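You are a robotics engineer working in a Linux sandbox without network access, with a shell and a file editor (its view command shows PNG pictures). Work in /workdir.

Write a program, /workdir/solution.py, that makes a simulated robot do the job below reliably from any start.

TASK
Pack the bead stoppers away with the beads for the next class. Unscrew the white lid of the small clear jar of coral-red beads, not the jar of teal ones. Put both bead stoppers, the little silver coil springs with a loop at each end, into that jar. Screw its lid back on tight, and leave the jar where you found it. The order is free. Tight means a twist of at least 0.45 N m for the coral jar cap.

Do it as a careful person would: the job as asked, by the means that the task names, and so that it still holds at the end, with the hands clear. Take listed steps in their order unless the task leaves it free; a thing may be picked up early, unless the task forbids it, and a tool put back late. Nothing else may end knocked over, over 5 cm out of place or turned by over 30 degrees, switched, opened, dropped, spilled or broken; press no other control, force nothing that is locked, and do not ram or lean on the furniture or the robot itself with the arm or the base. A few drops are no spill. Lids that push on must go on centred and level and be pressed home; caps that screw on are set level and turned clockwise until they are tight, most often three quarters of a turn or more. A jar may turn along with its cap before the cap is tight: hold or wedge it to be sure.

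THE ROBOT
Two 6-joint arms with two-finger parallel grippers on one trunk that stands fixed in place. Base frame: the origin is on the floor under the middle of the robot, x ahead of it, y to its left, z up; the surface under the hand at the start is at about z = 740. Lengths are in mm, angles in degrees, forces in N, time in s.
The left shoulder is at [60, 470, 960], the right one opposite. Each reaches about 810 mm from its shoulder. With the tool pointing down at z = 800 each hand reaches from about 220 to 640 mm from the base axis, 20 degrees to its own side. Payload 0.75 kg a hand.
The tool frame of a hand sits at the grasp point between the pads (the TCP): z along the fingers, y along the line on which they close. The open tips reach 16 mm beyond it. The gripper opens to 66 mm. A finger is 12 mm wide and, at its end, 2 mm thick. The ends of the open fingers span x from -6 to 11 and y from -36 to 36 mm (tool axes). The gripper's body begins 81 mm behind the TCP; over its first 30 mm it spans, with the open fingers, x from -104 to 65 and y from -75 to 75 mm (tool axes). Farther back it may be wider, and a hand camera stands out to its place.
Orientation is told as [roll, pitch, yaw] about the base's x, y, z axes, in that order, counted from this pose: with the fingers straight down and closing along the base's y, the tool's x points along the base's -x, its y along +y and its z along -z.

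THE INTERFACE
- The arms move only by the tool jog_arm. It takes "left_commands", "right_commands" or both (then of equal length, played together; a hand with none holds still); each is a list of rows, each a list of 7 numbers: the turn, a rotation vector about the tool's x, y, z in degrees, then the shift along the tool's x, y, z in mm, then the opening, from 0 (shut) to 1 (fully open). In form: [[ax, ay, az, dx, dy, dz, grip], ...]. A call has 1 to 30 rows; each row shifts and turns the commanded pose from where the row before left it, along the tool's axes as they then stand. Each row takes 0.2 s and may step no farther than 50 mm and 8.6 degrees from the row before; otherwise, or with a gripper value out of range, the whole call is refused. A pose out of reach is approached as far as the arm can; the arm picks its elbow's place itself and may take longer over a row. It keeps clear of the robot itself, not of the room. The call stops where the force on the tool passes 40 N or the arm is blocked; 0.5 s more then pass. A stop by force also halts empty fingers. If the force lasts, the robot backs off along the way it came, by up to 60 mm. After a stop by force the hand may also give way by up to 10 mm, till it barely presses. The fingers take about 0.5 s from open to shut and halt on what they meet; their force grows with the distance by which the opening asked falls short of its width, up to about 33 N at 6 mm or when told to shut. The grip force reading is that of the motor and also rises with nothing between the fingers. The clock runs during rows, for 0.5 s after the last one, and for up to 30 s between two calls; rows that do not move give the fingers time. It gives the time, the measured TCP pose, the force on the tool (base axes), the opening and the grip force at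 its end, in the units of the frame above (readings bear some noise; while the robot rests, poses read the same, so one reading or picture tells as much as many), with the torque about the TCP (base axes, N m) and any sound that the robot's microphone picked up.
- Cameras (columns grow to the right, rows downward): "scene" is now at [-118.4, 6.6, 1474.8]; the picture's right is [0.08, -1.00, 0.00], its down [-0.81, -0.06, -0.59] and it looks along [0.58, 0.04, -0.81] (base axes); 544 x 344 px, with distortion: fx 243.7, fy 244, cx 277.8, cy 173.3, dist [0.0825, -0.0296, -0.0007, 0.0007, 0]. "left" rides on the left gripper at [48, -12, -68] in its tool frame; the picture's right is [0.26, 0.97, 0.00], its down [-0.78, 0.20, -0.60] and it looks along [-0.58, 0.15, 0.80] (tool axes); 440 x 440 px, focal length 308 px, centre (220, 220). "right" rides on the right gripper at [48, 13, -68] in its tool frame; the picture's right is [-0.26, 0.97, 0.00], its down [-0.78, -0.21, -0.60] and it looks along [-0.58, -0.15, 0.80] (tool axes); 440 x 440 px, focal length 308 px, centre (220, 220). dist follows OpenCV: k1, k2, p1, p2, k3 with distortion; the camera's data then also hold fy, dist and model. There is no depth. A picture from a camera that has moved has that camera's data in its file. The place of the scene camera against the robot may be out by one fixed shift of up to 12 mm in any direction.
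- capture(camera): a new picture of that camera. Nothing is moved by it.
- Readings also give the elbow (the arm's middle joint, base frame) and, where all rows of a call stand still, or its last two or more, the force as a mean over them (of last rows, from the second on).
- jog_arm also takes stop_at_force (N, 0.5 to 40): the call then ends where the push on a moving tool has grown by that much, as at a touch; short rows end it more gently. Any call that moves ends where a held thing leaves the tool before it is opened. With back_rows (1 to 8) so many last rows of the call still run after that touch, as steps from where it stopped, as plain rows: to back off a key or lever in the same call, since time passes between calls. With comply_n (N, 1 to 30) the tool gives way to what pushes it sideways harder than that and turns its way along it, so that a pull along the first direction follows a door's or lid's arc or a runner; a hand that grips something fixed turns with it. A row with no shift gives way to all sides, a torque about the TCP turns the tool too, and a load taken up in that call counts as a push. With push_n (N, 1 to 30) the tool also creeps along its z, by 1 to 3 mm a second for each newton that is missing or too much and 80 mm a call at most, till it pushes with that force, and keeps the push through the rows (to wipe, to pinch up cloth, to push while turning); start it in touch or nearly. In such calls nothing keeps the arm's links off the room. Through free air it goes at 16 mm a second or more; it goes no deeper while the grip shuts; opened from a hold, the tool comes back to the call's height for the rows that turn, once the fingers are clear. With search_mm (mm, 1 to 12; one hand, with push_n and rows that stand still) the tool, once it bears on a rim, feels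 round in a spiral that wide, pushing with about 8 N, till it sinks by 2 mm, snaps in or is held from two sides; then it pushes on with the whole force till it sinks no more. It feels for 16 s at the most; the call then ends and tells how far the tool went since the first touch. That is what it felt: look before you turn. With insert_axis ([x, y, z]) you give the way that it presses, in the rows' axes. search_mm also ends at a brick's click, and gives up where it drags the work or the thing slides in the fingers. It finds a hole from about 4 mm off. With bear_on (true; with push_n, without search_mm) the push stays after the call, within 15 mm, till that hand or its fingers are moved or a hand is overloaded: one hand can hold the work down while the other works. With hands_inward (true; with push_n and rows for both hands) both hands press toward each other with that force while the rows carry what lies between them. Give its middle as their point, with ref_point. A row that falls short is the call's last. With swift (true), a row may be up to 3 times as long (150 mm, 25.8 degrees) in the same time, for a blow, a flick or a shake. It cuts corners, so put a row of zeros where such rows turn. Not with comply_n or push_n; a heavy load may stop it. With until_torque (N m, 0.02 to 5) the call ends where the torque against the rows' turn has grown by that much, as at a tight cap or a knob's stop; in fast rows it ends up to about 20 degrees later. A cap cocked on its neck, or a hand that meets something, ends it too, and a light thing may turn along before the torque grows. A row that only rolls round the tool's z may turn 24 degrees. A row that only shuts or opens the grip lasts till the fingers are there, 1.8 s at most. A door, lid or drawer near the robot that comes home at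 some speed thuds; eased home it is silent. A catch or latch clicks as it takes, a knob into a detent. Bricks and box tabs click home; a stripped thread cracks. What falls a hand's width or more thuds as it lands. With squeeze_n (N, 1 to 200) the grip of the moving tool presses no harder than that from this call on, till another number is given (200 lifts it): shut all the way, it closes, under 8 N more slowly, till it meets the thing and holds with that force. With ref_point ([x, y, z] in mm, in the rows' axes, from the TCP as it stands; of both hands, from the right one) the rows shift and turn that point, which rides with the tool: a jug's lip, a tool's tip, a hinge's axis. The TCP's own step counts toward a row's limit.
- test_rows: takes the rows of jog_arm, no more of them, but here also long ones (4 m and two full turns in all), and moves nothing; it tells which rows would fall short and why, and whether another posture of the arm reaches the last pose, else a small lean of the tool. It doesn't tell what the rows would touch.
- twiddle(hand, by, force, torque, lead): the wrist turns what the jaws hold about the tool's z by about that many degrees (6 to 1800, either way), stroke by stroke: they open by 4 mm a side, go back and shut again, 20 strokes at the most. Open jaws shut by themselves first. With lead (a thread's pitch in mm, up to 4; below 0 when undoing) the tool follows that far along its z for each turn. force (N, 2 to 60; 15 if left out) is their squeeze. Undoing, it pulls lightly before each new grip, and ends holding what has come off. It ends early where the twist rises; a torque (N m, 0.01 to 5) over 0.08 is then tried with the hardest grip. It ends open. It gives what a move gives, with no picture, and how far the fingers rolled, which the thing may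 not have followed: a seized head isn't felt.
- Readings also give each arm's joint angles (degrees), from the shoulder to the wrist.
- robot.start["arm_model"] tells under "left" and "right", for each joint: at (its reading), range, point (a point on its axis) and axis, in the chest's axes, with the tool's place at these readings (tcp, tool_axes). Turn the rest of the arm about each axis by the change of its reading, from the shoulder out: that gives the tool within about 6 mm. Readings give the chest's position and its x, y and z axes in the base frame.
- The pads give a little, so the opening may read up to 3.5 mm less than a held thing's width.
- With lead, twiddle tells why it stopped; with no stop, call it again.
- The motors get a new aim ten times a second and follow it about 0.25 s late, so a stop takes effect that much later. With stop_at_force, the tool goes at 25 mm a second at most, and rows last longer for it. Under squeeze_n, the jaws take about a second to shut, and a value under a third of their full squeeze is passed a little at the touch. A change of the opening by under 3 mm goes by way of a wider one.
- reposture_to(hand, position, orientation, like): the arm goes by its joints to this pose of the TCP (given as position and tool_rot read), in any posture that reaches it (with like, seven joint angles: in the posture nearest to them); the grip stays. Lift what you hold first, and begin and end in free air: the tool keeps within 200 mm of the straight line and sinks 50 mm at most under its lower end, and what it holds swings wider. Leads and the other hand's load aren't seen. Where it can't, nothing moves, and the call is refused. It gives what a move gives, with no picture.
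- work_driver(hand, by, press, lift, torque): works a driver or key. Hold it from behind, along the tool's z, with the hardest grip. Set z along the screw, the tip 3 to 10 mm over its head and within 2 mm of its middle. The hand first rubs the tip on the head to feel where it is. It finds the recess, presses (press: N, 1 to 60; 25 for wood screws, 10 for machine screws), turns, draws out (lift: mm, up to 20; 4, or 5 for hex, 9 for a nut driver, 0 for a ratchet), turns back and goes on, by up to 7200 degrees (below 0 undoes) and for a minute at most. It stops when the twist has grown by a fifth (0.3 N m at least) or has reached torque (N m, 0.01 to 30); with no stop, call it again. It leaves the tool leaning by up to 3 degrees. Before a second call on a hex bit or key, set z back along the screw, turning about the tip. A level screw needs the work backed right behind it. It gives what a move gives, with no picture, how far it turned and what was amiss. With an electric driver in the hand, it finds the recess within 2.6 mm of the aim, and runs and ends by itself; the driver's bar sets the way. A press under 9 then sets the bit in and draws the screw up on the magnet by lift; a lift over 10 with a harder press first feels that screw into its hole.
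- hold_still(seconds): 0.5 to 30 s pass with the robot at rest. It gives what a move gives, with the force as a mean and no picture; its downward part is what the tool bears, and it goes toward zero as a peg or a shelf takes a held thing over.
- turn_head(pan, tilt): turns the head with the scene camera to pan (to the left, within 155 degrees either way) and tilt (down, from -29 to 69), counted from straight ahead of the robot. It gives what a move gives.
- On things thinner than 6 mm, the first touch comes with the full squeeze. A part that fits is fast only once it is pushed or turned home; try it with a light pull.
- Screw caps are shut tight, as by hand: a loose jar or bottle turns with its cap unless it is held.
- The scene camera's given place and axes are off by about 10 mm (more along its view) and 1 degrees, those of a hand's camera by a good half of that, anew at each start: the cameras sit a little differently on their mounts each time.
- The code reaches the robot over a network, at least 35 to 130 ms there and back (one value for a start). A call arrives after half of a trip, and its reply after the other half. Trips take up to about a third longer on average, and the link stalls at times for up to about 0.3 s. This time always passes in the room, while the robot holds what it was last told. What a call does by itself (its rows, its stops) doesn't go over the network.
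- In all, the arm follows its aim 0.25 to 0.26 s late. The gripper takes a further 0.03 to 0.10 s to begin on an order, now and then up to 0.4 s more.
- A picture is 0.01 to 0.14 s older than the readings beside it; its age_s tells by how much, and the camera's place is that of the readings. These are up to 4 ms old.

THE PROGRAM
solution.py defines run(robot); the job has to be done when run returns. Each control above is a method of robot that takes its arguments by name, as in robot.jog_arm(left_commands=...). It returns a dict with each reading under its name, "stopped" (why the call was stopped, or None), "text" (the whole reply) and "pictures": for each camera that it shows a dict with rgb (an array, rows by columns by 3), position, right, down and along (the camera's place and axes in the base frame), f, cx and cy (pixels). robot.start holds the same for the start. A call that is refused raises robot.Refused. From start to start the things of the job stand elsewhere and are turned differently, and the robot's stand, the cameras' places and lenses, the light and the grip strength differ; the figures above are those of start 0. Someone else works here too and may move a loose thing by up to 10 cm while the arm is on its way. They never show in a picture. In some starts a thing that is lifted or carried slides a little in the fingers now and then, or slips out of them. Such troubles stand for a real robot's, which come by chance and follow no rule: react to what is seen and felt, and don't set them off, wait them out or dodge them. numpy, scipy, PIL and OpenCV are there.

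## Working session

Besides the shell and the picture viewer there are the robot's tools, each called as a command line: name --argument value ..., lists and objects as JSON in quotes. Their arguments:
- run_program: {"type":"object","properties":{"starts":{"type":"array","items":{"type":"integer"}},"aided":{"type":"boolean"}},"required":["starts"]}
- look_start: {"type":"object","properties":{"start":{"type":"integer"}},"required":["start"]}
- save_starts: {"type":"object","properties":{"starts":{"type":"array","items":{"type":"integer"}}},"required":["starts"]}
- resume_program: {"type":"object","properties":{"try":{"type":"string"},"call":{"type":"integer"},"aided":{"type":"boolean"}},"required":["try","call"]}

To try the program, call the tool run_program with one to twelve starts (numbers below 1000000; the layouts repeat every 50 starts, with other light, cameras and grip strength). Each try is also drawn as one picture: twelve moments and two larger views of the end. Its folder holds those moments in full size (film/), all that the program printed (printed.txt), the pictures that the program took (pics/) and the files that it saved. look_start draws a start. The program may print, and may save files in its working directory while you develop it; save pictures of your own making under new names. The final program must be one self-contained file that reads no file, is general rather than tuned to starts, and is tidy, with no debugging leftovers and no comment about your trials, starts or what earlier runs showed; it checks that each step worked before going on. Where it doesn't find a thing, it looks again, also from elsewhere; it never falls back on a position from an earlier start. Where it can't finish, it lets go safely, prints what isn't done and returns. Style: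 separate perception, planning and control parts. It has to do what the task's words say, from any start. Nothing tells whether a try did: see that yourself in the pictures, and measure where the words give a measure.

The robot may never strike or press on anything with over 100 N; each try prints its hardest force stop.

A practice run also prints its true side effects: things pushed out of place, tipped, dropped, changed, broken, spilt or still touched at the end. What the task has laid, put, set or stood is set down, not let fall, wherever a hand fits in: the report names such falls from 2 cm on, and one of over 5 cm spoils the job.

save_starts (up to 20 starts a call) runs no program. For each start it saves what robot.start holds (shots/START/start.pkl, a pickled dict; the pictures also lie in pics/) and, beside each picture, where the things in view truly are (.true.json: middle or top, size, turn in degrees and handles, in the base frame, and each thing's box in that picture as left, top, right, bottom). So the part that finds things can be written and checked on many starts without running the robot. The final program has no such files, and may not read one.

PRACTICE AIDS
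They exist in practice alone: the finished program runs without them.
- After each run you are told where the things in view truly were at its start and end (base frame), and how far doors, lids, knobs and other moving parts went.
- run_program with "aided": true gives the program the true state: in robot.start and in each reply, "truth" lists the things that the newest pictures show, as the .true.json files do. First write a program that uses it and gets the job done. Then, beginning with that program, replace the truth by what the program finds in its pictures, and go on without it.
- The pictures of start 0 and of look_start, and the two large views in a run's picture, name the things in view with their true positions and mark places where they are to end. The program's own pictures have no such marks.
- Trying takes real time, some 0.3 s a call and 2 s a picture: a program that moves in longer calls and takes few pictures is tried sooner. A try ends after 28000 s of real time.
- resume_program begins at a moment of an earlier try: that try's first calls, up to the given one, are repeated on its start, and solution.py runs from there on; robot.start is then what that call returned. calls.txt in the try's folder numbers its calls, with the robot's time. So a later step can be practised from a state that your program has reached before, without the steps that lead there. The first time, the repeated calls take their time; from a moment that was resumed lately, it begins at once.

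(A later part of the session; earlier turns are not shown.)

View /workdir/pics/a.png

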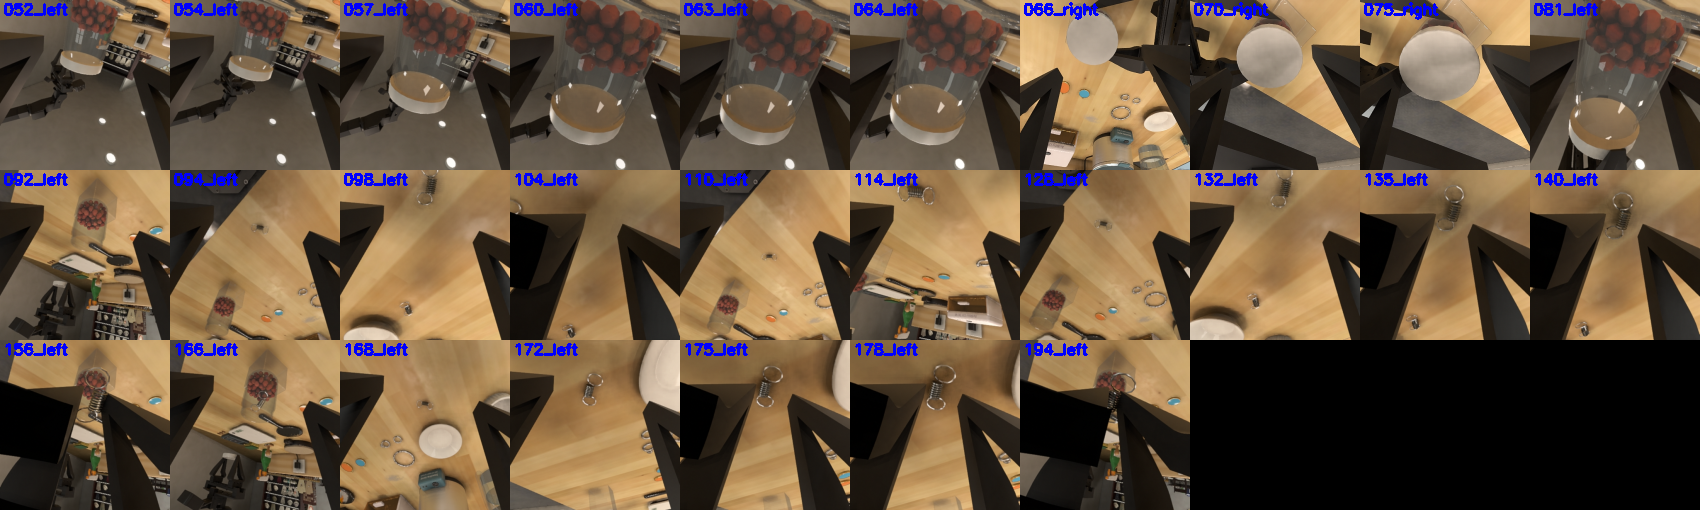

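View /workdir/pics/b.png

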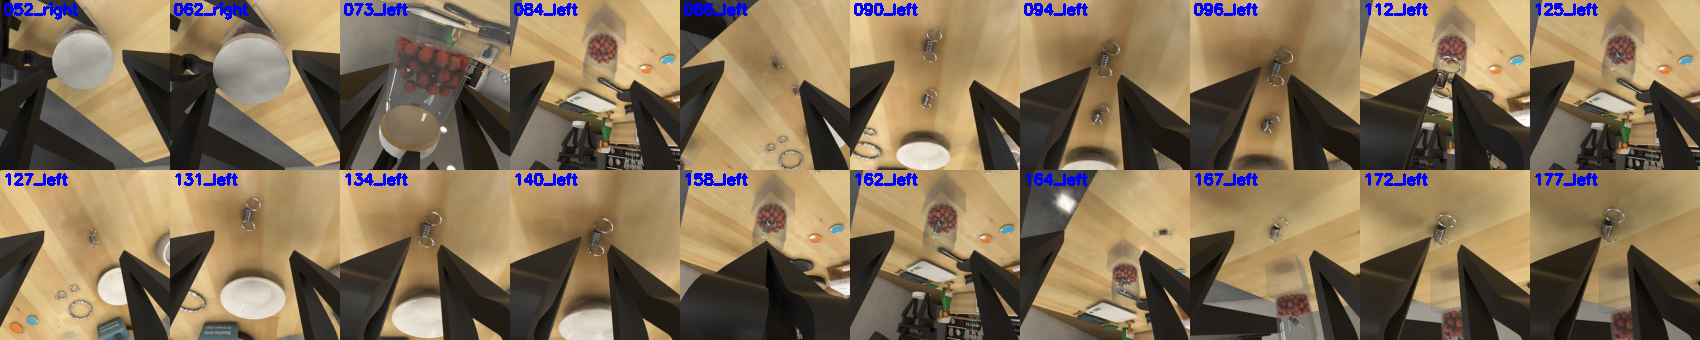

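View /workdir/pics/c.png

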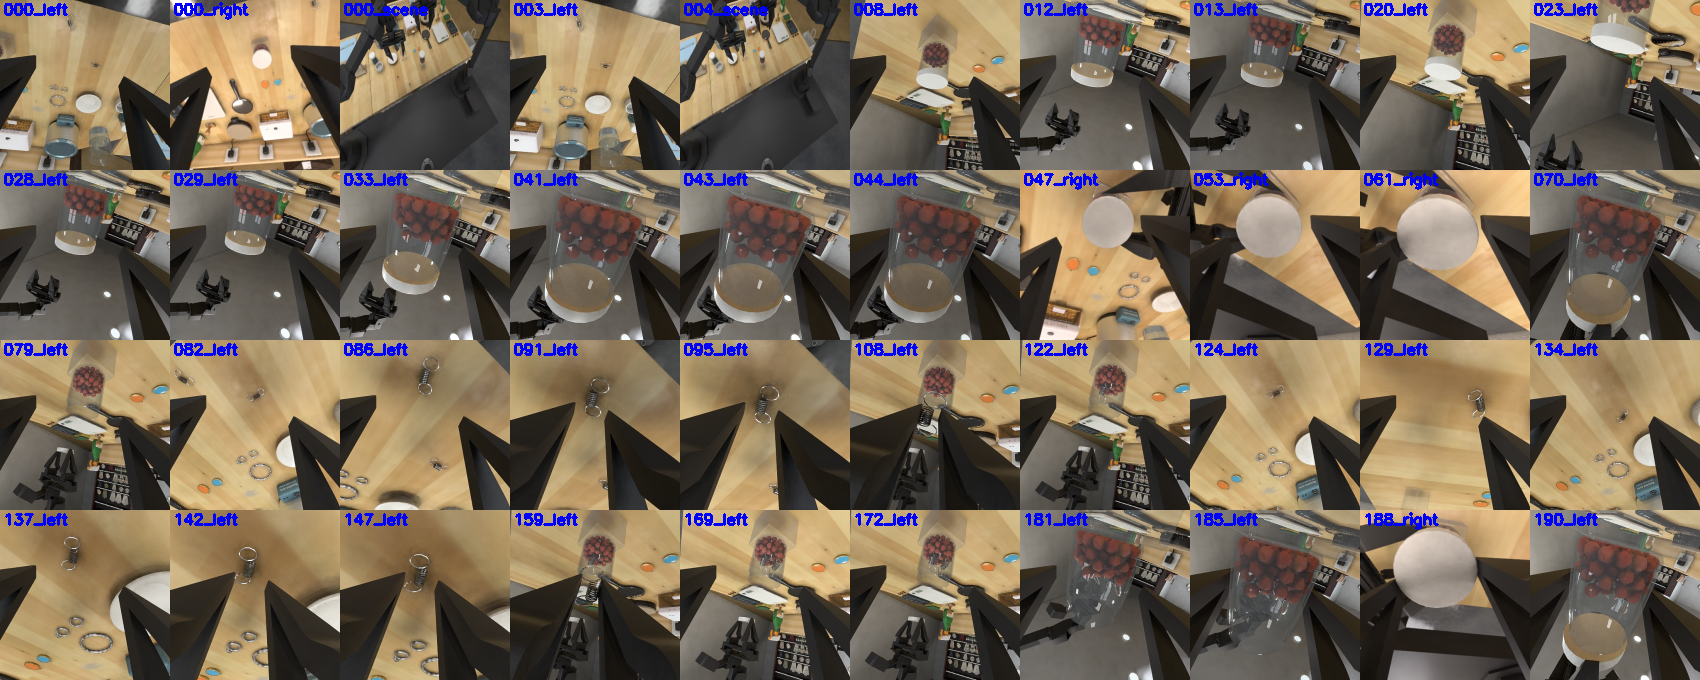

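```bash
cd /workdir && cat src/25_stoppers.py && cat src/30_planning.py
```

```text
# --- The stoppers ----------------------------------------------------------------------------------------------------

RESTING_ROLLS = (15.0, 105.0, 195.0, 242.0)     # about the coil's axis: the loops lie level, stand up or slant down
COMPASS = ring(1.0, 24)[:, :2]


class Stopper:
    """The middle of a stopper's coil, the bearing of its axis, how well the picture fits it, and its roll."""

    def __init__(self, centre, heading, score=0.0, roll=RESTING_ROLLS[0]):
        self.centre, self.heading, self.score, self.roll = np.array(centre, float), heading, score, roll


@functools.lru_cache(maxsize=1000)
def stopper_outline(heading, roll):
    """Points round both ends of the coil and along each of the two loops, from the coil's middle."""
    c, s, zero = ring(1.0, 36).T
    coil = [np.c_[zero + end * COIL_LENGTH / 2, COIL_RADIUS * c, COIL_RADIUS * s] for end in (-1, 1)]
    loops = [np.c_[LOOP_RADII[0] * c, LOOP_RADII[1] * s, zero] + LOOP_MIDDLE * [end, 1, 1] for end in (-1, 1)]
    axes = turn(UP * heading) @ turn([roll, 0.0, 0.0])
    return np.vstack(coil) @ axes.T, np.array(loops) @ axes.T


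def hull_radii(spots):
    """How far the convex hull of these spots reaches from the origin in each direction of the compass."""
    return 1 / (COMPASS @ COMPASS.T / (spots @ COMPASS.T).max(0)).max(1)[:, None]


def square_of_shifts(half_width, count):
    return np.array(list(itertools.product(np.linspace(-half_width, half_width, count), repeat=2)))


class Patch:
    """A square of the picture, spread at pitch mm a pixel on a plane through centre that is level or else faces the
    camera. Its maps tell how much each spot looks like a coil, like wire, and like anything but bare wood."""

    def __init__(self, view, centre, half_width, pitch, level=False):
        self.sight, self.pitch, self.middle = centre - view.camera.p, pitch, int(half_width / pitch)
        self.plane = Pose(centre, np.eye(3) if level else turn_onto(UP, -self.sight))
        rows, columns = np.mgrid[-self.middle:self.middle + 1, -self.middle:self.middle + 1] * pitch
        self.off_centre = np.maximum(np.abs(rows), np.abs(columns))
        self.points = self.plane.outward(np.stack([columns, rows, 0 * rows], -1))
        pixels = view.project(self.points).astype(np.float32)
        clear = cv2.remap(view.clear_mask(2).astype(np.uint8), pixels, None, cv2.INTER_NEAREST) > 0
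        clear &= view.camera.inward(self.points)[..., 2] > 30
        rgb = cv2.remap(view.rgb, pixels, None, cv2.INTER_LINEAR, borderMode=cv2.BORDER_REPLICATE)
        rgb[~clear] = np.median(rgb[clear], 0) if clear.any() else 0
        wood, nearby = (cv2.medianBlur(rgb.astype(np.uint8), 2 * int(radius / pitch) + 1) + 5.0 for radius in (14, 2.5))
        ratio = (rgb + 5) / wood
        dark, metal = 1 - ratio[..., 0], ratio[..., 2] - ratio[..., 0]
        thin = np.abs(1 - (rgb[..., 0] + 5) / nearby[..., 0])
        wire = np.minimum(np.maximum(metal, -0.05) + 0.5 * thin, 0.25) * clear
        self.coil = blurred((np.clip(dark, -0.1, 0.7) + 0.7 * np.clip(metal, -0.05, 0.4)) * clear, 0.8 / pitch)
        self.wire = blurred(wire, 0.5 / pitch) - blurred(wire, 2.0 / pitch)
        self.clutter = np.where(clear, np.clip(np.abs(dark) + np.abs(metal) - 0.08, 0, 0.4), 0.2)
        self.on_wood = clear & (wood[..., 0] > np.maximum(1.08 * wood[..., 2], 0.42 * np.percentile(wood[..., 0], 75)))

    def blobs(self, half_width, count, clutter_weight):
        """The places within half_width of the centre that look most like a coil."""
        coil, wide_coil, clutter = (blurred(image, sigma / self.pitch) for image, sigma in
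                                    ((self.coil, 2.4), (self.coil, 8), (self.clutter, 14)))
        likeness = (coil - wide_coil - clutter_weight * clutter) * (self.on_wood & (self.off_centre <= half_width))
        places = []
        while len(places) < count and likeness.max() > 0.05:
            places.append(self.points[np.unravel_index(likeness.argmax(), likeness.shape)])
            likeness[np.linalg.norm(self.points - places[-1], axis=2) < 11] = 0
        return places

    def spots(self, offsets):
        """Where points at these offsets from the centre show in the patch."""
        local = offsets @ self.plane.R
        return local[..., :2] / (1 - local[..., 2:] / np.linalg.norm(self.sight))

    def read(self, image, spots, shifts):
        """A map's values at these spots (rows) for each of these shifts (columns)."""
        pixels = self.middle + (spots[:, None] + shifts) / self.pitch
        return cv2.remap(image, pixels.astype(np.float32), None, cv2.INTER_LINEAR)

    def scores(self, heading, roll, size, shifts):
        """How well a stopper fits at each shift, if it looks size times as large as it would at the centre: its coil
        has to stand out on all sides, and both loops have to show where neither the coil nor the table hides them."""
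        coil, loops = stopper_outline(heading, roll)
        coil = self.spots(size * coil)
        radii = hull_radii(coil)
        contrast = sum(weight * self.read(self.coil, COMPASS * radius, shifts) for weight, radius in
                       ((0.6, radii - 1.2), (0.4, radii / 2), (-1.0, radii + 2.2)))
        sides, wires = contrast.reshape(6, 4, -1).mean(1), []
        for loop in loops:
            wire = self.spots(size * loop)
            beyond_coil = (wire @ COMPASS.T - (coil @ COMPASS.T).max(0)).max(1) > 1.2
            lengths = np.linalg.norm(wire - np.roll(wire, 1, 0), axis=1) * (beyond_coil & (loop[:, 2] > -6.2))
            total = lengths.sum() + 1e-6
            wires.append(lengths @ self.read(self.wire, wire, shifts) / np.sqrt(total * max(total, 20.0)))
        coil_score, wire_score = ((np.mean(parts, 0) + np.min(parts, 0)) / 2 for parts in (sides, wires))
        return np.sqrt(np.maximum(coil_score, 0) * np.maximum(wire_score + 0.01, 0))

    def mean_around(self, image, heading, roll, size, shift):
        """A map's mean in a band around such a stopper."""
        coil, loops = stopper_outline(heading, roll)
        radii = hull_radii(self.spots(size * np.vstack([coil, *loops])))
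        return np.mean([self.read(image.astype(np.float32), COMPASS * (radii + gap), shift) for gap in (3, 5, 7)])


def fit_stopper(view, place, close):
    """The stopper that best fits the picture about that place. In a close picture its size tells how far off it is.
    It scores less without the table around it, and from afar also if the table there isn't bare."""
    patch = Patch(view, place, 44, 0.4 if close else 0.7)

    def fit(heading, roll, size, shifts):
        height = view.camera.p[2] + patch.sight[2] / size - TABLE_Z - 2 * COIL_RADIUS
        scores = patch.scores(heading, roll, size, shifts) / (1 + (height / 45) ** 2)
        return scores.max(), heading, roll, size, tuple(shifts[scores.argmax()])

    sizes, shifts = (0.88, 0.96, 1.04, 1.13) if close else (1.02,), square_of_shifts(4.2, 13)
    best = max(fit(*choice, shifts) for choice in itertools.product(np.arange(0, 360, 7.5), RESTING_ROLLS, sizes))
    for fineness in (1.0, 0.4) if close else (1.0,):
        _, heading, roll, size, shift = best
        best = max(fit(heading + 4 * fineness * a, roll, size * (1 + 0.04 * fineness * b),
                       shift + square_of_shifts(1.5 * fineness, 7)) for a in (-1, 0, 1) for b in range(-2, 3))
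    score, heading, roll, size, shift = best
    score -= patch.mean_around(0.1 * ~patch.on_wood if close else patch.clutter, heading, roll, size, shift)
    z = np.clip(view.camera.p[2] + patch.sight[2] / size, TABLE_Z + COIL_RADIUS, TABLE_Z + 25) if close else place[2]
    return Stopper(view.at_height(view.project(patch.plane.outward([*shift, 0.0])), z), heading, score, roll)


def find_stoppers(view, centre, half_width, least_score):
    """The stoppers that lie in a square about centre, at its height; the clearest first."""
    places = Patch(view, centre, half_width + 25, 1.0, level=True).blobs(half_width, 9, clutter_weight=1.0)
    found = []
    for stopper in sorted((fit_stopper(view, place, close=False) for place in places), key=lambda s: -s.score):
        if stopper.score > least_score and all(np.linalg.norm(stopper.centre - other.centre) > 22 for other in found):
            found.append(stopper)
    return found


def track_stopper(view, guess, spread, least_score):
    """The stopper near the guess in a close picture, and rather one that lies as guessed; None if there is none."""
    def merit(stopper):
        return stopper.score * (2 - min(abs(wrapped(stopper.heading - guess.heading, 180)) / 30, 1))

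    places = Patch(view, guess.centre, spread + 25, 0.7).blobs(spread + 3, 3, clutter_weight=0.0)
    found = [fit_stopper(view, place, close=True) for place in places]
    return max((stopper for stopper in found if stopper.score > least_score), key=merit, default=None)


def find_bare_spot(view, centre, half_width):
    """The point of a square about centre that has the most bare table around it and is near the centre."""
    patch = Patch(view, centre, half_width + 40, 2.0, level=True)
    clutter = cv2.blur(np.where(patch.on_wood, patch.clutter, 0.4).astype(np.float32), (41, 41))
    cost = clutter + 1e-4 * np.linalg.norm(patch.points - centre, axis=2)
    cost[patch.off_centre > half_width] = np.inf
    return patch.points[np.unravel_index(cost.argmin(), cost.shape)]


# ---------------------------------------------------------------------------------------------------------------------
# Planning
# ---------------------------------------------------------------------------------------------------------------------

JAR_IN_HAND = np.array([PAD_X, 0.0, 10.0])      # where the held point of each thing lies in the tool frame
LID_IN_HAND = Lid([0.0, 0.0, 9.3], -UP)
COIL_IN_HAND = np.array([PAD_X, 0.0, TIP_Z - COIL_RADIUS])
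IN_SIGHT = ((8, 0, 60), (19, 0, 60), (-8, 0, 72))       # places ahead of the fingers and within the picture
HOLD_UNDER_LID, HOLD_PITCH = 40.0, 9.0
PICK_OPENING, RAKE_OPENING = 25.0, 6.0
HOVER, STAND_OFF = 14.0, 60.0                   # of the last and the first close look at a stopper
RAKE_RUN_UP, RAKE_LENGTH = 18.0, 70.0           # the fingertips' way up to a stopper's middle, and on from there
CARRY_Z = TABLE_Z + 65.0                        # at this height a stopper passes over the flat things on the table
TRAVEL_Z = LID_Z + 45.0                         # at this height a hand passes over the jar
LONGEST_SHIFT = 26.0                            # the jar stands safely this far toward a corner of its block
ROLL_RANGE = 163.0
BLOCK_LEEWAY = 6.0                              # fingers are placed more exactly than the body behind them


def reaches(kinematics, pose, stretch=0.945, least_wrist=-180.0):
    """Whether the arm can move finely there: clear of its stops, within that share of its length and with its wrist
    bent down by at least that much."""
    if np.linalg.norm(pose.advanced(-kinematics.hand_length).p - kinematics.shoulder) > stretch * kinematics.arm_length:
        return False
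    joints = kinematics.posture(pose)
    within = np.all((joints > kinematics.limits[:, 0] + 4) & (joints < kinematics.limits[:, 1] - 4))
    return within and joints[4] > least_wrist and np.linalg.norm(kinematics.forward(joints).p - pose.p) < 1


def hand_points(opening):
    """Points all over the fingers, the gripper's body and its camera, in the tool frame."""
    def box(spans):
        return list(itertools.product(*(np.linspace(low, high, int((high - low) / 15) + 2) for low, high in spans)))

    fingers = [finger_section(opening, side, back) for side in (-1, 1) for back in range(0, 85, 5)]
    return np.vstack([*fingers, *map(box, BODY_BOXES)])


def clearance(pose, hand, jar):
    """How far those points of the hand stay from the jar and its block on their way straight down to pose, and the
    ones behind the fingers from the table."""
    points = pose.outward(hand)
    offsets, z = (points - jar)[:, :2], points[:, 2]
    from_jar = np.maximum(np.linalg.norm(offsets, axis=1) - JAR_RADIUS, z - LID_Z - LID_HEIGHT)
    from_block = np.maximum(np.abs(offsets).max(1) - BLOCK_SIZE / 2, z - TABLE_Z - BLOCK_SIZE) + BLOCK_LEEWAY
    return np.concatenate([from_jar, from_block, z[hand[:, 2] < -50] - TABLE_Z]).min()


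def has_room(poses, hand, jar, least_clearance):
    """Whether at all these poses the hand keeps that clear of the things around it and of the robot's own base."""
    def from_base(pose):
        x, _, z = pose.outward(hand).T
        return np.maximum(x - BASE_FRONT_X, z - BASE_TOP_Z).min()

    return all(min(clearance(pose, hand, jar), from_base(pose)) > least_clearance for pose in poses)


def facing(kinematics, point, pitch):
    """Tool axes with the fingers pointing from the shoulder toward point, that many degrees below level."""
    return attitude(0, pitch - 90, bearing(point - kinematics.shoulder))


def at_travel_height(pose):
    return pose.shifted(UP * max(TRAVEL_Z - pose.p[2], 0.0))


def plan_view(kinematics, mount, point, distance):
    """A pose from which the camera sees point, clear of the fingers and as steeply as it can: from that distance, or
    from farther off if the hand would be too low."""
    sight = mount.R @ SIGHT
    for pitch in range(110, 35, -5):
        pose = Pose.placing(mount.p + distance * sight, point, facing(kinematics, point, pitch))
        ray = pose.R @ sight
        pose = pose.shifted(ray * max(TRAVEL_Z - 10 - pose.p[2], 0.0) / ray[2])
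        if reaches(kinematics, pose):
            return pose
    return None


def plan_survey(xs, ys, z, first):
    """A grid of points to look at, each the nearest to the one before."""
    points, route = [np.array([x, y, z]) for x in xs for y in ys], [first]
    while points:
        route.append(points.pop(int(np.argmin(np.linalg.norm(np.array(points) - route[-1], axis=1)))))
    return route[1:]


def plan_jar_grip(kinematics, lid_centre):
    """The hand around the jar's wall, from the side."""
    return Pose.placing(JAR_IN_HAND, lid_centre - UP * HOLD_UNDER_LID, facing(kinematics, lid_centre, HOLD_PITCH))


def plan_jar_shift(kinematics, lid_centre, lean):
    """The least shift of the jar that lets this arm hold it, as a vector."""
    for distance in np.arange(0, LONGEST_SHIFT + 1, 2.0):
        shift = distance * unit(np.sign(kinematics.shoulder - lid_centre) * [1, 1, 0])
        grip = plan_jar_grip(kinematics, lid_centre + shift)
        if reaches(kinematics, Pose(grip.p, lean.T @ grip.R), stretch=0.97):
            break
    return shift


def plan_lid_grip(hand, lid, in_hand=LID_IN_HAND):
    """The pose, rolled as the hand is now, that brings in_hand (in the tool frame) onto lid."""
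    return Pose.placing(in_hand.centre, lid.centre, turn_onto(hand.R @ in_hand.axis, lid.axis) @ hand.R)


def can_take_lid(kinematics, centre, jar):
    """Whether the upright hand gets down to a lid that lies beside the jar."""
    pose = Pose.placing(LID_IN_HAND.centre, centre, facing(kinematics, centre, 90))
    return has_room([pose], hand_points(FULL_OPENING), jar, 12) and reaches(kinematics, pose, stretch=0.97)


def pick_pose(stopper, axes):
    """The hand with these axes and with its fingers on both sides of the coil."""
    return Pose.placing(COIL_IN_HAND, stopper.centre, axes)


def stand_off(pose, distance):
    """That far short of pose: a little above it, then back along the fingers, so that it stays in view."""
    return pose.shifted(UP * HOVER).advanced(HOVER - distance)


def plan_pick(kinematics, stopper, jar, opening=PICK_OPENING):
    """Tool axes for the pick that are as upright as the reach and the jar allow; None if there are none. The hand may
    lean far along the coil but little across it, as both fingertips must get down to the table."""
    usual, hand = facing(kinematics, stopper.centre, 90)[:, 0], hand_points(opening)
    choices = []
    for along, across, roll in itertools.product(range(-40, 41, 5), range(-10, 11, 5), (0, 180)):
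        axes = attitude(across, 0, stopper.heading) @ turn([0, along, 0]) @ turn(UP * roll)
        choices.append((abs(along) + 2.5 * abs(across) - 12 * usual @ axes[:, 0], axes))
    choices.sort(key=lambda choice: choice[0])
    for stretch, least_clearance, least_wrist in ((0.945, 25, 22), (0.97, 12, 18)):
        for _, axes in choices:
            pose = pick_pose(stopper, axes)
            way = (pose, stand_off(pose, STAND_OFF))
            if has_room(way, hand, jar, least_clearance) and reaches(kinematics, pose, stretch, least_wrist):
                return axes
    return None


def plan_rake(kinematics, stopper, jar):
    """Tool axes and a direction in which the fingertips can push a stopper along the table: toward the shoulder or
    clear of the jar, and broadside on if possible. None if there are none."""
    def awkwardness(course):
        return abs(course - inward) + 0.7 * abs(wrapped(course + 90 - stopper.heading, 180))

    hand, inward = hand_points(RAKE_OPENING), bearing(kinematics.shoulder - stopper.centre)
    for course in sorted(inward + np.arange(-100, 101, 20), key=awkwardness):
        direction = turn(UP * course)[:, 0]
        way = stopper.centre + np.outer(np.linspace(-RAKE_RUN_UP, RAKE_LENGTH, 5), direction)
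        near_table_edge = way[-1, 0] < min(stopper.centre[0], jar[0] - 90)
        if near_table_edge or np.linalg.norm((way[-1] - jar)[:2]) < 95:
            continue
        for heading in (course, inward, bearing(stopper.centre - jar)):
            axes = plan_pick(kinematics, Stopper(way[0], heading), jar, RAKE_OPENING)
            if axes is not None and has_room([Pose.placing(COIL_IN_HAND, point, axes) for point in way], hand, jar, 12):
                return axes, direction
    return None


def plan_low_way(kinematics, joints, target, jar):
    """Joint angles that lead to target and gain their height as late as the jar allows; None if it is in the way."""
    goal, hand = kinematics.posture(target), hand_points(PICK_OPENING)
    for height_power in (3, 2, 1):
        path = kinematics.sweep(joints, goal, height_power)
        if all(clearance(kinematics.forward(step), hand, jar) > 30 for step in path):
            return path
    return None


def load_in_hand(hand, stopper):
    """Points on the outside of a stopper, in the frame of the hand that has pinched its coil and thereby centred it."""
    coil, loops = stopper_outline(stopper.heading, stopper.roll)
    return np.vstack([coil, *loops]) @ hand.R + hand.inward(stopper.centre) * [1, 0, 1]


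def plan_release_pitch(kinematics, mouth):
    """A slant at which the arm reaches over the jar's mouth and a stopper goes in end first."""
    for pitch in range(46, 19, -3):
        if reaches(kinematics, Pose.placing(COIL_IN_HAND, mouth, facing(kinematics, mouth, pitch))):
            break
    return pitch


def plan_release(mouth, axes, load, opening):
    """The pose with the load (points in the tool frame) centred in the jar, as deep as the opened fingers can go."""
    spread = load @ axes.T
    over_rim = Pose(mouth - (spread.min(0) + spread.max(0)) / 2, axes)
    fingers = np.vstack([finger_section(opening, side, back) for side in (-1, 1) for back in range(62)])
    fingers = over_rim.outward(fingers) - mouth
    over_wall = np.linalg.norm(fingers[:, :2], axis=1) > MOUTH_RADIUS - 2.0
    return over_rim.shifted(UP * (3.0 - fingers[over_wall, 2].min()))
```

```bash
cd /workdir && cat dev/probe_drops.py && cat dev/t_free2.py && cat dev/dbg.py dev/trace.py | head -120; for d in runs/068_start* runs/072_start*; do grep -H LOST $d/printed.txt; done
```

```text
_IGNORE = []
_fs = find_stoppers
def find_stoppers(view, centre, half_width, least_score):
    found = _fs(view, centre, half_width, least_score)
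    return [s for s in found if all(np.linalg.norm((s.centre - p)[:2]) > 42 for p in _IGNORE)]
def _drop_on_way(arm, jar, rng):
    arm.renew_aim()
    target = jar.front_pose
    path = plan_low_way(arm.kinematics, arm.joints, arm.as_read(target), jar.centre)
    if path is None:
        arm.rise(); path = arm.kinematics.sweep(arm.joints, arm.kinematics.posture(arm.as_read(target)))
    k = max(0, len(path) - int(rng.integers(*BACK)))
    play = arm.play
    def opened(rows, **o):
        rows = [list(r) for r in rows]
        for r in rows[k:]: r[6] = 0.45
        return play(rows, **o)
    arm.play = opened
    try: arm._follow(path)
    finally: del arm.play
    arm.set_grip(FULL_OPENING); arm.rise()
    return arm.kinematics.forward(path[min(k + 1, len(path) - 1)]).p
def _seen(v0):
    return [t for l in LOG[v0:] for t in l['truth'] or [] if 'stopper' in t['name'] and all(np.linalg.norm((np.array(t['centre']) - p)[:2]) > 3 for p in _IGNORE)]
def _do(job):
    left, right, jar = job.left, job.right, job.jar; rig = jar.rig
    for arm in (left, right):
        arm.renew_aim(); arm.calibrate_camera()
    job.packer.note(left.look(), half_width=220)
    attempt(jar.take_hold, undo=jar.let_go); jar.let_go(); right.stand_aside(jar.centre)
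    true_jar = lambda: np.array([t['centre'] for l in LOG for t in l['truth'] or [] if t['name'] == 'coral bead jar'][-1])
    rng = np.random.default_rng(int(jar.centre[0] * 1000))
    load = job.packer.fetch()
    firsts = [np.array(t['centre']) for t in _seen(0)]
    _IGNORE[:] = [p for p in firsts if np.linalg.norm((p - left.pose.p)[:2]) > 25][:1]
    spare = list(_IGNORE)
    for n in range(DROPS):
        if load is None: break
        at = _drop_on_way(left, jar, rng)
        for p in (job.packer, job.helper): p.hints, p.examined, p.given_up, p.misjudged = [], [], [], None
        v0, j0 = len(LOG), true_jar()
        note('## DROP', n, at)
        left.swing(jar.front_pose)
        job.packer.hints = [np.r_[at[:2], 744.7]]
        load, how = job.packer.fetch(), 'left'
        if load is None:
            how = 'right'
            if job.pass_over(): load = job.packer.fetch()
        seen = _seen(v0)
        line = f"drop {n} {seen and ((np.array(seen[0]['centre']) - j0).round().astype(int).tolist(), int(seen[0]['yaw']), seen[0]['tilt'])} {how if load is not None else 'LOST'} views {v0}+{len(LOG) - v0} jar moved {np.linalg.norm(true_jar() - j0):.0f}"
        note('## OUTCOME', line); print(line)
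        if load is None and spare:
            _IGNORE[:] = [np.array(seen[-1]['centre'])] if seen else []
            right.swing_joints(right.rest_joints)
            job.packer.hints, job.packer.given_up, spare = spare, [], []
            load = job.packer.fetch()
DROPS, BACK = 6, (3, 10)
Job.do = _do
from lib import *
from multiprocessing import Pool
S=pickle.load(open('/workdir/shots/0/start.pkl','rb')); K={s:Kinematics(S,s) for s in ('left','right')}
LC=float(sys.argv[1]); 
def free(kinematics, stopper, jar):
    hand, inward = hand_points(RAKE_OPENING), bearing(kinematics.shoulder - stopper.centre)
    def awkwardness(course):
        return abs(course - inward) + 0.7 * abs(wrapped(course + 90 - stopper.heading, 180))
    for course in sorted(inward + np.arange(-120, 121, 10), key=awkwardness):
        direction = turn(UP * course)[:, 0]
        way = stopper.centre + np.outer(np.linspace(-RAKE_RUN_UP, RAKE_LENGTH, 5), direction)
        if way[-1, 0] < min(stopper.centre[0], jar[0] - 90) or np.linalg.norm((way[-1] - jar)[:2]) < 85: continue
        if (np.abs(way-jar)[:,:2].max(1)<33).any(): continue
        for lean,yaw,roll in itertools.product((20,30,40),range(0,360,15),(0,-30,30,-60,60,90,-90,180)):
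            axes=attitude(0,-lean,yaw)@turn(UP*roll)
            poses=[Pose.placing(COIL_IN_HAND,p,axes) for p in way]
            if has_room(poses[:1],hand,jar,LC) and has_room(poses[1:]+[stand_off(poses[0],STAND_OFF)],hand,jar,LC) and reaches(kinematics,poses[0],0.97,18):
                return round(course),lean,round(wrapped(yaw-inward-180)),roll
def one(c):
    j,p,h=c; t=time.time()
    return j[:2],(p-j)[:2],h,[free(K[s],Stopper(p,h),j) for s in K],round(time.time()-t,1)
if __name__=='__main__':
    with Pool(2) as P:
        for r in P.map(one,pickle.load(open('bad.pkl','rb'))): print(*r)


import pickle as _pk, re as _re
np.set_printoptions(suppress=True, linewidth=220, precision=1)
LOG = []
def say(*a): print(*a)
def tr(rig, name): return [t for t in rig.reading.get('truth', []) if t['name'] == name]
def trs(rig):
    return ' '.join(f"{n[-7:]}{t['centre']}y{t['yaw']:.0f}t{t['tilt']}".replace('.0', '') for n in ('coral bead jar', 'coral jar cap', 'spring bead stopper') for t in tr(rig, n))
_look = Arm.look
def _logged_look(self):
    v = _look(self)
    LOG.append(dict(side=self.side, rgb=v.rgb.astype(np.uint8), cam=(v.camera.p, v.camera.R), tool=(v.tool.p, v.tool.R), opening=v.opening,
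                    f=v.focal[0], truth=self.rig.reading.get('truth'), time=self.rig.reading['time'], lean=self.lean))
    return v
Arm.look = _logged_look
def dump(): _pk.dump(LOG, open('views.pkl', 'wb'))
CALLS=[]
_call=Rig.call
def _logged_call(self,control,**a):
    r=_call(self,control,**a)
    if control!='capture': CALLS.append(dict(control=control,args=a,reply={k:v for k,v in r.items() if k not in('pictures','truth')}))
    return r
Rig.call=_logged_call
def dump(): _pk.dump(LOG, open('views.pkl', 'wb')); _pk.dump(CALLS, open('calls.pkl', 'wb'))


import functools as _ft, traceback as _tb
_RIG = []
_ri = Rig.__init__
def _rinit(self, robot): _ri(self, robot); _RIG.append(self)
Rig.__init__ = _rinit
def _short(r):
    if isinstance(r, Lid): return f"lid{r.centre} ax{r.axis[:2]*57.3} s{r.support:.2f}"
    if isinstance(r, Stopper): return f"st{r.centre} h{r.heading:.0f} r{r.roll:.0f} s{r.score:.3f}"
    if isinstance(r, View): return ''
    if isinstance(r, (tuple, list)): return ' '.join(_short(x) for x in r)
    if isinstance(r, np.ndarray): return str(r) if r.size <= 3 else f"mid{r[:72].mean(0)}"
    return f"{r:.2f}" if isinstance(r, (float, np.floating)) else str(r)
_F = open('trace.txt', 'w')
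def note(*a): print(*a, file=_F, flush=True)
def _wrap(name, fn):
    @_ft.wraps(fn)
    def w(*a, **k):
        rig = _RIG[0]
        try: r = fn(*a, **k)
        except Failure as e:
            if not getattr(e, 'told', 0): e.told = 1; note(f"{rig.reading['time']:.0f}", name, 'RAISED', e, f"v{len(LOG)-1}", trs(rig))
            raise
        note(f"{rig.reading['time']:.0f}", name, '' if r is None else _short(r), f"op {rig.reading['left_opening']}/{rig.reading['right_opening']} v{len(LOG)-1}", f"drift{a[0].drift}" if name == 'inspect' else '',
             trs(rig) if name in ('inspect', 'lid_over_seat', 'hold_closed', 'pick', 'lid_in_hand') else '')
        return r
    return w
for _c in (Jar, Picker, Job):
    for _n, _f in list(vars(_c).items()):
        if callable(_f) and _n not in ('__init__', 'holds_stopper', 'guesses', 'search', 'look_at', 'undone', 'unclasp', 'let_go', 'let_go_of_lid', 'home_in', 'go_over', 'look_closely'): setattr(_c, _n, _wrap(_n, _f))
see_lid = _wrap('see_lid', see_lid); changed_area = _wrap('metal', changed_area)
_settle = Arm.settle
def _s(self, target, within=1.2, *a, **k):
    t, n = self.rig.reading['time'], len(CALLS); r = _settle(self, target, within, *a, **k)
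    note(f"   {self.side[0]} settle<{within} n{len(CALLS)-n} miss{self.pose.p-target.p} q{self.joints[1:3]}", '' if r else 'FAILED'); return r
Arm.settle = _s
_play = Arm.play
_OP = {}
def _p(self, rows, **o):
    r = _play(self, rows, **o); R = self.rig.reading
    if r: note(f"   !! {self.side} {R['time']} {r[:90]} F{self.read('ft_force')} T{self.read('ft_torque')} q{self.joints}")
    if len(rows) == 1 and rows[0][2] and abs(rows[0][2]) < 1.01: note('   twist', self.read('ft_torque')[2], round(self.joints[5], 1))
    for s in ('left', 'right'):
        g = self.grip if s == self.side else _OP.get(s, (1, 0))[0]
        if s in _OP and _OP[s][0] == g == 0 and abs(_OP[s][1] - R[s + '_opening']) > 0.6: note(f"   ## {s} opening {_OP[s][1]} -> {R[s + '_opening']} at {R['time']} pos {R[s + '_position']}")
        _OP[s] = (g, R[s + '_opening'])
    snd = [l for l in R['text'].split('\n') if _re.search('sound|thud|click|crack|heard|microphone', l)]
    if snd: note('   ## sound', R['time'], snd)
    return r
Arm.play = _p
_rp = Arm.reposture
def _r(self, joints):
    t = self.rig.reading['time']; q = self.joints; _rp(self, joints); note(f"   {'!!' if np.abs(self.joints - q).max() > 1.2 else ''} reposture {self.side} {t} -> {self.rig.reading['time']} moved {self.joints - q}")
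Arm.reposture = _r
_low = plan_low_way
def plan_low_way(k, j, t, jar):
    r = _low(k, j, t, jar); note('   low way', 'NONE' if r is None else f'{len(r)} rows clearance {min(clearance(k.forward(q), hand_points(PICK_OPENING), jar) for q in r):.0f}', k.forward(j).p); return r
_track = track_stopper
def track_stopper(view, guess, spread, least):
    r = _track(view, guess, spread, least); note('   track', _short(r), r and view.tool.inward(r.centre), f"v{len(LOG)-1}"); return r
_run = run
def run(robot):
    try: _run(robot)
    finally: dump()
runs/068_start31/printed.txt:drop 1 ([42, 48, -91], 121, 0) LOST views 26+22 jar moved 0
runs/068_start31/printed.txt:drop 5 ([-41, 16, -88], 94, 90) LOST views 66+22 jar moved 0
runs/068_start37/printed.txt:drop 3 ([-237, -225, -831], 30, 0) LOST views 34+16 jar moved 0
runs/068_start48/printed.txt:drop 4 ([-47, 52, -92], -108, 133) LOST views 36+26 jar moved 0
runs/072_start0/printed.txt:drop 4 [] LOST views 36+17 jar moved 9
runs/072_start38/printed.txt:drop 1 ([-233, 118, -785], 82, 180) LOST views 28+16 jar moved 0
runs/072_start38/printed.txt:drop 3 ([-109, 12, -91], 110, 0) LOST views 52+33 jar moved 0
```

```bash
cd /workdir && cat dev/lib.py && ls runs/072_start38 runs/068_start31 && awk '/## DROP 3/,/## OUTCOME drop 3/' runs/072_start38/trace.txt | grep -v settle | cut -c1-200 | head -60; echo; awk '/## DROP 5/,/## OUTCOME drop 5/' runs/068_start31/trace.txt | grep -v settle | cut -c1-200 | head -40; ls runs/*/views.pkl | wc -l; nproc
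```

```text
import sys,pickle,json,time,glob
exec(''.join(open('/workdir/src/'+f).read() for f in ('10_head.py','20_perception.py','25_stoppers.py','30_planning.py')))
np.set_printoptions(suppress=True,linewidth=200,precision=1)
def load(run):
    V=[]
    for l in pickle.load(open(glob.glob(f'/workdir/runs/{run}/views.pkl')[0],'rb')):
        v=View(dict(rgb=l['rgb'],f=l['f'],cx=220,cy=220),Pose(*l['cam']),Pose(*l['tool']),l['opening']); v.l=l; V.append(v)
    return V
def true(v,name): return [t for t in (v.l['truth'] or []) if t['name']==name]
def circle(c,r,n=60):
    a=np.linspace(0,2*np.pi,n,endpoint=False); return c+r*np.c_[np.cos(a),np.sin(a),0*a]
def pic(v,pts=(),sc=2,crop=None):
    im=cv2.resize(v.rgb.astype(np.uint8),None,fx=sc,fy=sc,interpolation=cv2.INTER_CUBIC)
    for P,col in zip(pts,[(0,160,0),(0,0,255),(255,0,255),(0,200,200)]*3):
        for u in np.atleast_2d(v.project(P)): cv2.circle(im,tuple(np.round((u+.5)*sc-.5).astype(int)),1,col,-1)
    return im if crop is None else im[int(crop[1]*sc):int(crop[3]*sc),int(crop[0]*sc):int(crop[2]*sc)]
def show(ims,cols):
    ims=list(ims)
    while len(ims)%cols: ims.append(0*ims[0])
    cv2.imwrite('/workdir/pics/m.png',np.vstack([np.hstack(ims[i:i+cols]) for i in range(0,len(ims),cols)])[...,::-1])
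runs/068_start31:
calls.pkl
calls.txt
film
film.png
pics
printed.txt
solution.py
trace.txt
views.pkl

runs/072_start38:
calls.pkl
calls.txt
film
film.png
pics
printed.txt
solution.py
trace.txt
views.pkl
## DROP 3 [ 386.1 -112.9  909.5]
431 note  op 65.8/66.2 v52  
437 note st[ 313.1 -190.7  744.6] h105 r15 s0.168 op 65.8/66.2 v53  
437 centre_in [ 412.2 -204.   871.1] op 65.8/66.2 v53  
   track st[ 320.5 -172.1  754.4] h107 r15 s0.206 [19.2 10.9 50.7] v54
   track st[ 321.8 -170.3  753.4] h107 r15 s0.203 [13.   0.8 33.4] v55
   track st[ 321.3 -166.9  754.2] h107 r15 s0.194 [12.7 -0.5 19.2] v56
464 come_down  op 25.7/66.2 v56  
   ## left opening 13.7 -> 13.0 at 466.7 pos [319.9, -166.0, 761.6]
467 pinch st[ 321.3 -166.9  754.2] h107 r15 s0.194 op 13.0/66.2 v56  
   !! left 468.7 stopped in row 7 (left hand): the held thing left the tool; the commanded pose is now the  F[1.1, -0.4, 0.8] T[0.37, 0.14, 0.17] q[ 69.5  59.4  56.5 -15.6  24.4   5.1]
   ## left opening 13.0 -> 0.0 at 468.7 pos [320.7, -166.2, 778.9]
474 pick  op 66.2/66.2 v56  ead jar[438, -187, 836]y-90t0 jar cap[438, -187, 869]y-90t0 stopper[385, -222, 744]y140t133
474 try_for  op 66.2/66.2 v56  
   !! reposture left 473.8 -> 474.6 moved [ 0.1 -0.   0.1 -1.4 -0.1  1.3]
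477 note st[ 360.2 -245.2  744.6] h132 r242 s0.080 op 66.2/66.2 v57  
477 centre_in [ 412.2 -202.1  871.1] op 66.2/66.2 v57  
477 rake [ 360.2 -245.2  744.6] op 66.2/66.2 v57  
477 try_for  op 66.2/66.2 v57  
482 note st[ 366.7 -243.5  744.6] h135 r242 s0.097 op 66.2/66.2 v58  
482 centre_in [ 418.5 -201.   871.1] op 66.2/66.2 v58  
482 rake [ 366.7 -243.5  744.6] op 66.2/66.2 v58  
482 try_for  op 66.2/66.2 v58  
486 note st[ 365.9 -242.6  744.6] h135 r242 s0.108 op 66.2/66.2 v59  
486 centre_in [ 418.2 -200.1  871.1] op 66.2/66.2 v59  
486 rake [ 365.9 -242.6  744.6] op 66.2/66.2 v59  
486 try_for  op 66.2/66.2 v59  
489 note st[ 366.5 -242.5  744.6] h135 r242 s0.100 op 66.2/66.2 v60  
489 centre_in [ 418.3 -199.9  871.1] op 66.2/66.2 v60  
489 rake [ 366.5 -242.5  744.6] op 66.2/66.2 v60  
489 try_for  op 66.2/66.2 v60  
493 note  op 66.2/66.2 v61  
497 note  op 66.2/66.2 v62  
501 note  op 66.2/66.2 v63  
505 note  op 66.2/66.2 v64  
508 note  op 66.2/66.2 v65  
513 note  op 66.2/66.2 v66  
520 note  op 66.2/66.2 v67  
525 note  op 66.2/66.2 v68  
525 fetch  op 66.2/66.2 v68  
538 note st[ 379.1 -215.4  744.6] h142 r242 s0.112 op 66.2/66.2 v69  
538 centre_in [ 430.3 -177.8  871.1] op 66.2/66.2 v69  
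   track st[ 373.6 -208.6  744.6] h324 r105 s0.146 [-11.2  -0.4  67.2] v70
   track st[ 374.4 -209.2  744.6] h324 r105 s0.135 [-4.6  1.7 35.9] v71
   track st[ 375.2 -209.8  744.6] h325 r105 s0.128 [-3.2  2.  23.4] v72
566 come_down  op 66.2/25.7 v72  
   ## right opening 14.5 -> 9.0 at 569.4 pos [370.4, -204.1, 758.4]
569 pinch st[ 375.2 -209.8  744.6] h325 r105 s0.128 op 66.2/9.0 v72  
573 pick mid[ 2.   0.  10.8] op 66.2/9.0 v72  ead jar[438, -187, 836]y-90t0 jar cap[438, -187, 869]y-90t0 stopper[383, -222, 793]y138t99
573 try_for mid[ 2.   0.  10.8] op 66.2/9.0 v72  
573 fetch mid[ 2.   0.  10.8] op 66.2/9.0 v72  
    reposture right 577.0 -> 577.8 moved [-0.1  0.  -0.   0.   0.  -0.2]
597 lay_down [342.  -75.8 744.6] op 66.2/65.8 v73  
    reposture right 597.4 -> 598.3 moved [ 0.  -0.   0.  -0.2 -0.1 -0. ]
600 note st[341.9 -69.6 744.6] h232 r105 s0.079 op 66.2/65.8 v74  
600 pass_over True op 66.2/65.8 v74  
610 note  op 66.2/65.8 v75  
615 note  op 66.2/65.8 v76  
619 note  op 66.2/65.8 v77  
623 note  op 66.2/65.8 v78  

## DROP 5 [397.6 -65.6 848.7]
519 note st[ 413.8 -136.8  744.6] h90 r105 s0.095 op 66.1/66.1 v66  
519 centre_in [ 454.2 -155.8  867.4] op 66.1/66.1 v66  
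519 rake [ 413.8 -136.8  744.6] op 66.1/66.1 v66  
519 try_for  op 66.1/66.1 v66  
525 note st[ 414.2 -136.6  744.6] h94 r105 s0.103 op 66.1/66.1 v67  
525 centre_in [ 454.9 -155.1  867.4] op 66.1/66.1 v67  
525 rake [ 414.2 -136.6  744.6] op 66.1/66.1 v67  
525 try_for  op 66.1/66.1 v67  
529 note st[ 411.5 -138.4  744.6] h94 r105 s0.117 op 66.1/66.1 v68  
529 centre_in [ 452.7 -158.5  867.4] op 66.1/66.1 v68  
529 rake [ 411.5 -138.4  744.6] op 66.1/66.1 v68  
529 try_for  op 66.1/66.1 v68  
533 note st[ 412.2 -139.8  744.6] h94 r105 s0.108 op 66.1/66.1 v69  
533 centre_in [ 453.1 -159.   867.4] op 66.1/66.1 v69  
533 rake [ 412.2 -139.8  744.6] op 66.1/66.1 v69  
533 try_for  op 66.1/66.1 v69  
538 note  op 66.1/66.1 v70  
542 note  op 66.1/66.1 v71  
546 note  op 66.1/66.1 v72  
550 note  op 66.1/66.1 v73  
554 note  op 66.1/66.1 v74  
557 note  op 66.1/66.1 v75  
565 note  op 66.1/66.1 v76  
570 note  op 66.1/66.1 v77  
570 fetch  op 66.1/66.1 v77  
583 note st[ 412.  -132.8  744.6] h274 r105 s0.070 op 66.1/66.1 v78  
583 centre_in [ 453.9 -149.   867.4] op 66.1/66.1 v78  
583 rake [ 412.  -132.8  744.6] op 66.1/66.1 v78  
583 try_for  op 66.1/66.1 v78  
587 note  op 66.1/66.1 v79  
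592 note  op 66.1/66.1 v80  
596 note st[ 411.  -134.3  744.6] h274 r105 s0.081 op 66.1/66.1 v81  
596 centre_in [ 452.3 -149.4  867.4] op 66.1/66.1 v81  
596 rake [ 411.  -134.3  744.6] op 66.1/66.1 v81  
596 try_for  op 66.1/66.1 v81  
600 note  op 66.1/66.1 v82  
606 note st[ 414.4 -131.5  744.6] h278 r105 s0.083 op 66.1/66.1 v83  
606 centre_in [ 453.4 -146.9  867.4] op 66.1/66.1 v83  
606 rake [ 414.4 -131.5  744.6] op 66.1/66.1 v83  
275
2
```

```bash
cd /workdir && echo "drops: $(cat runs/068_start*/printed.txt runs/072_start*/printed.txt | grep -c '^drop')  lost: $(cat runs/068_start*/printed.txt runs/072_start*/printed.txt | grep -c LOST)"; md5sum solution.py final_v15.py
```

```text
drops: 101  lost: 7
53a07e30d8079a1bf0f209515440458f  solution.py
53a07e30d8079a1bf0f209515440458f  final_v15.py
```

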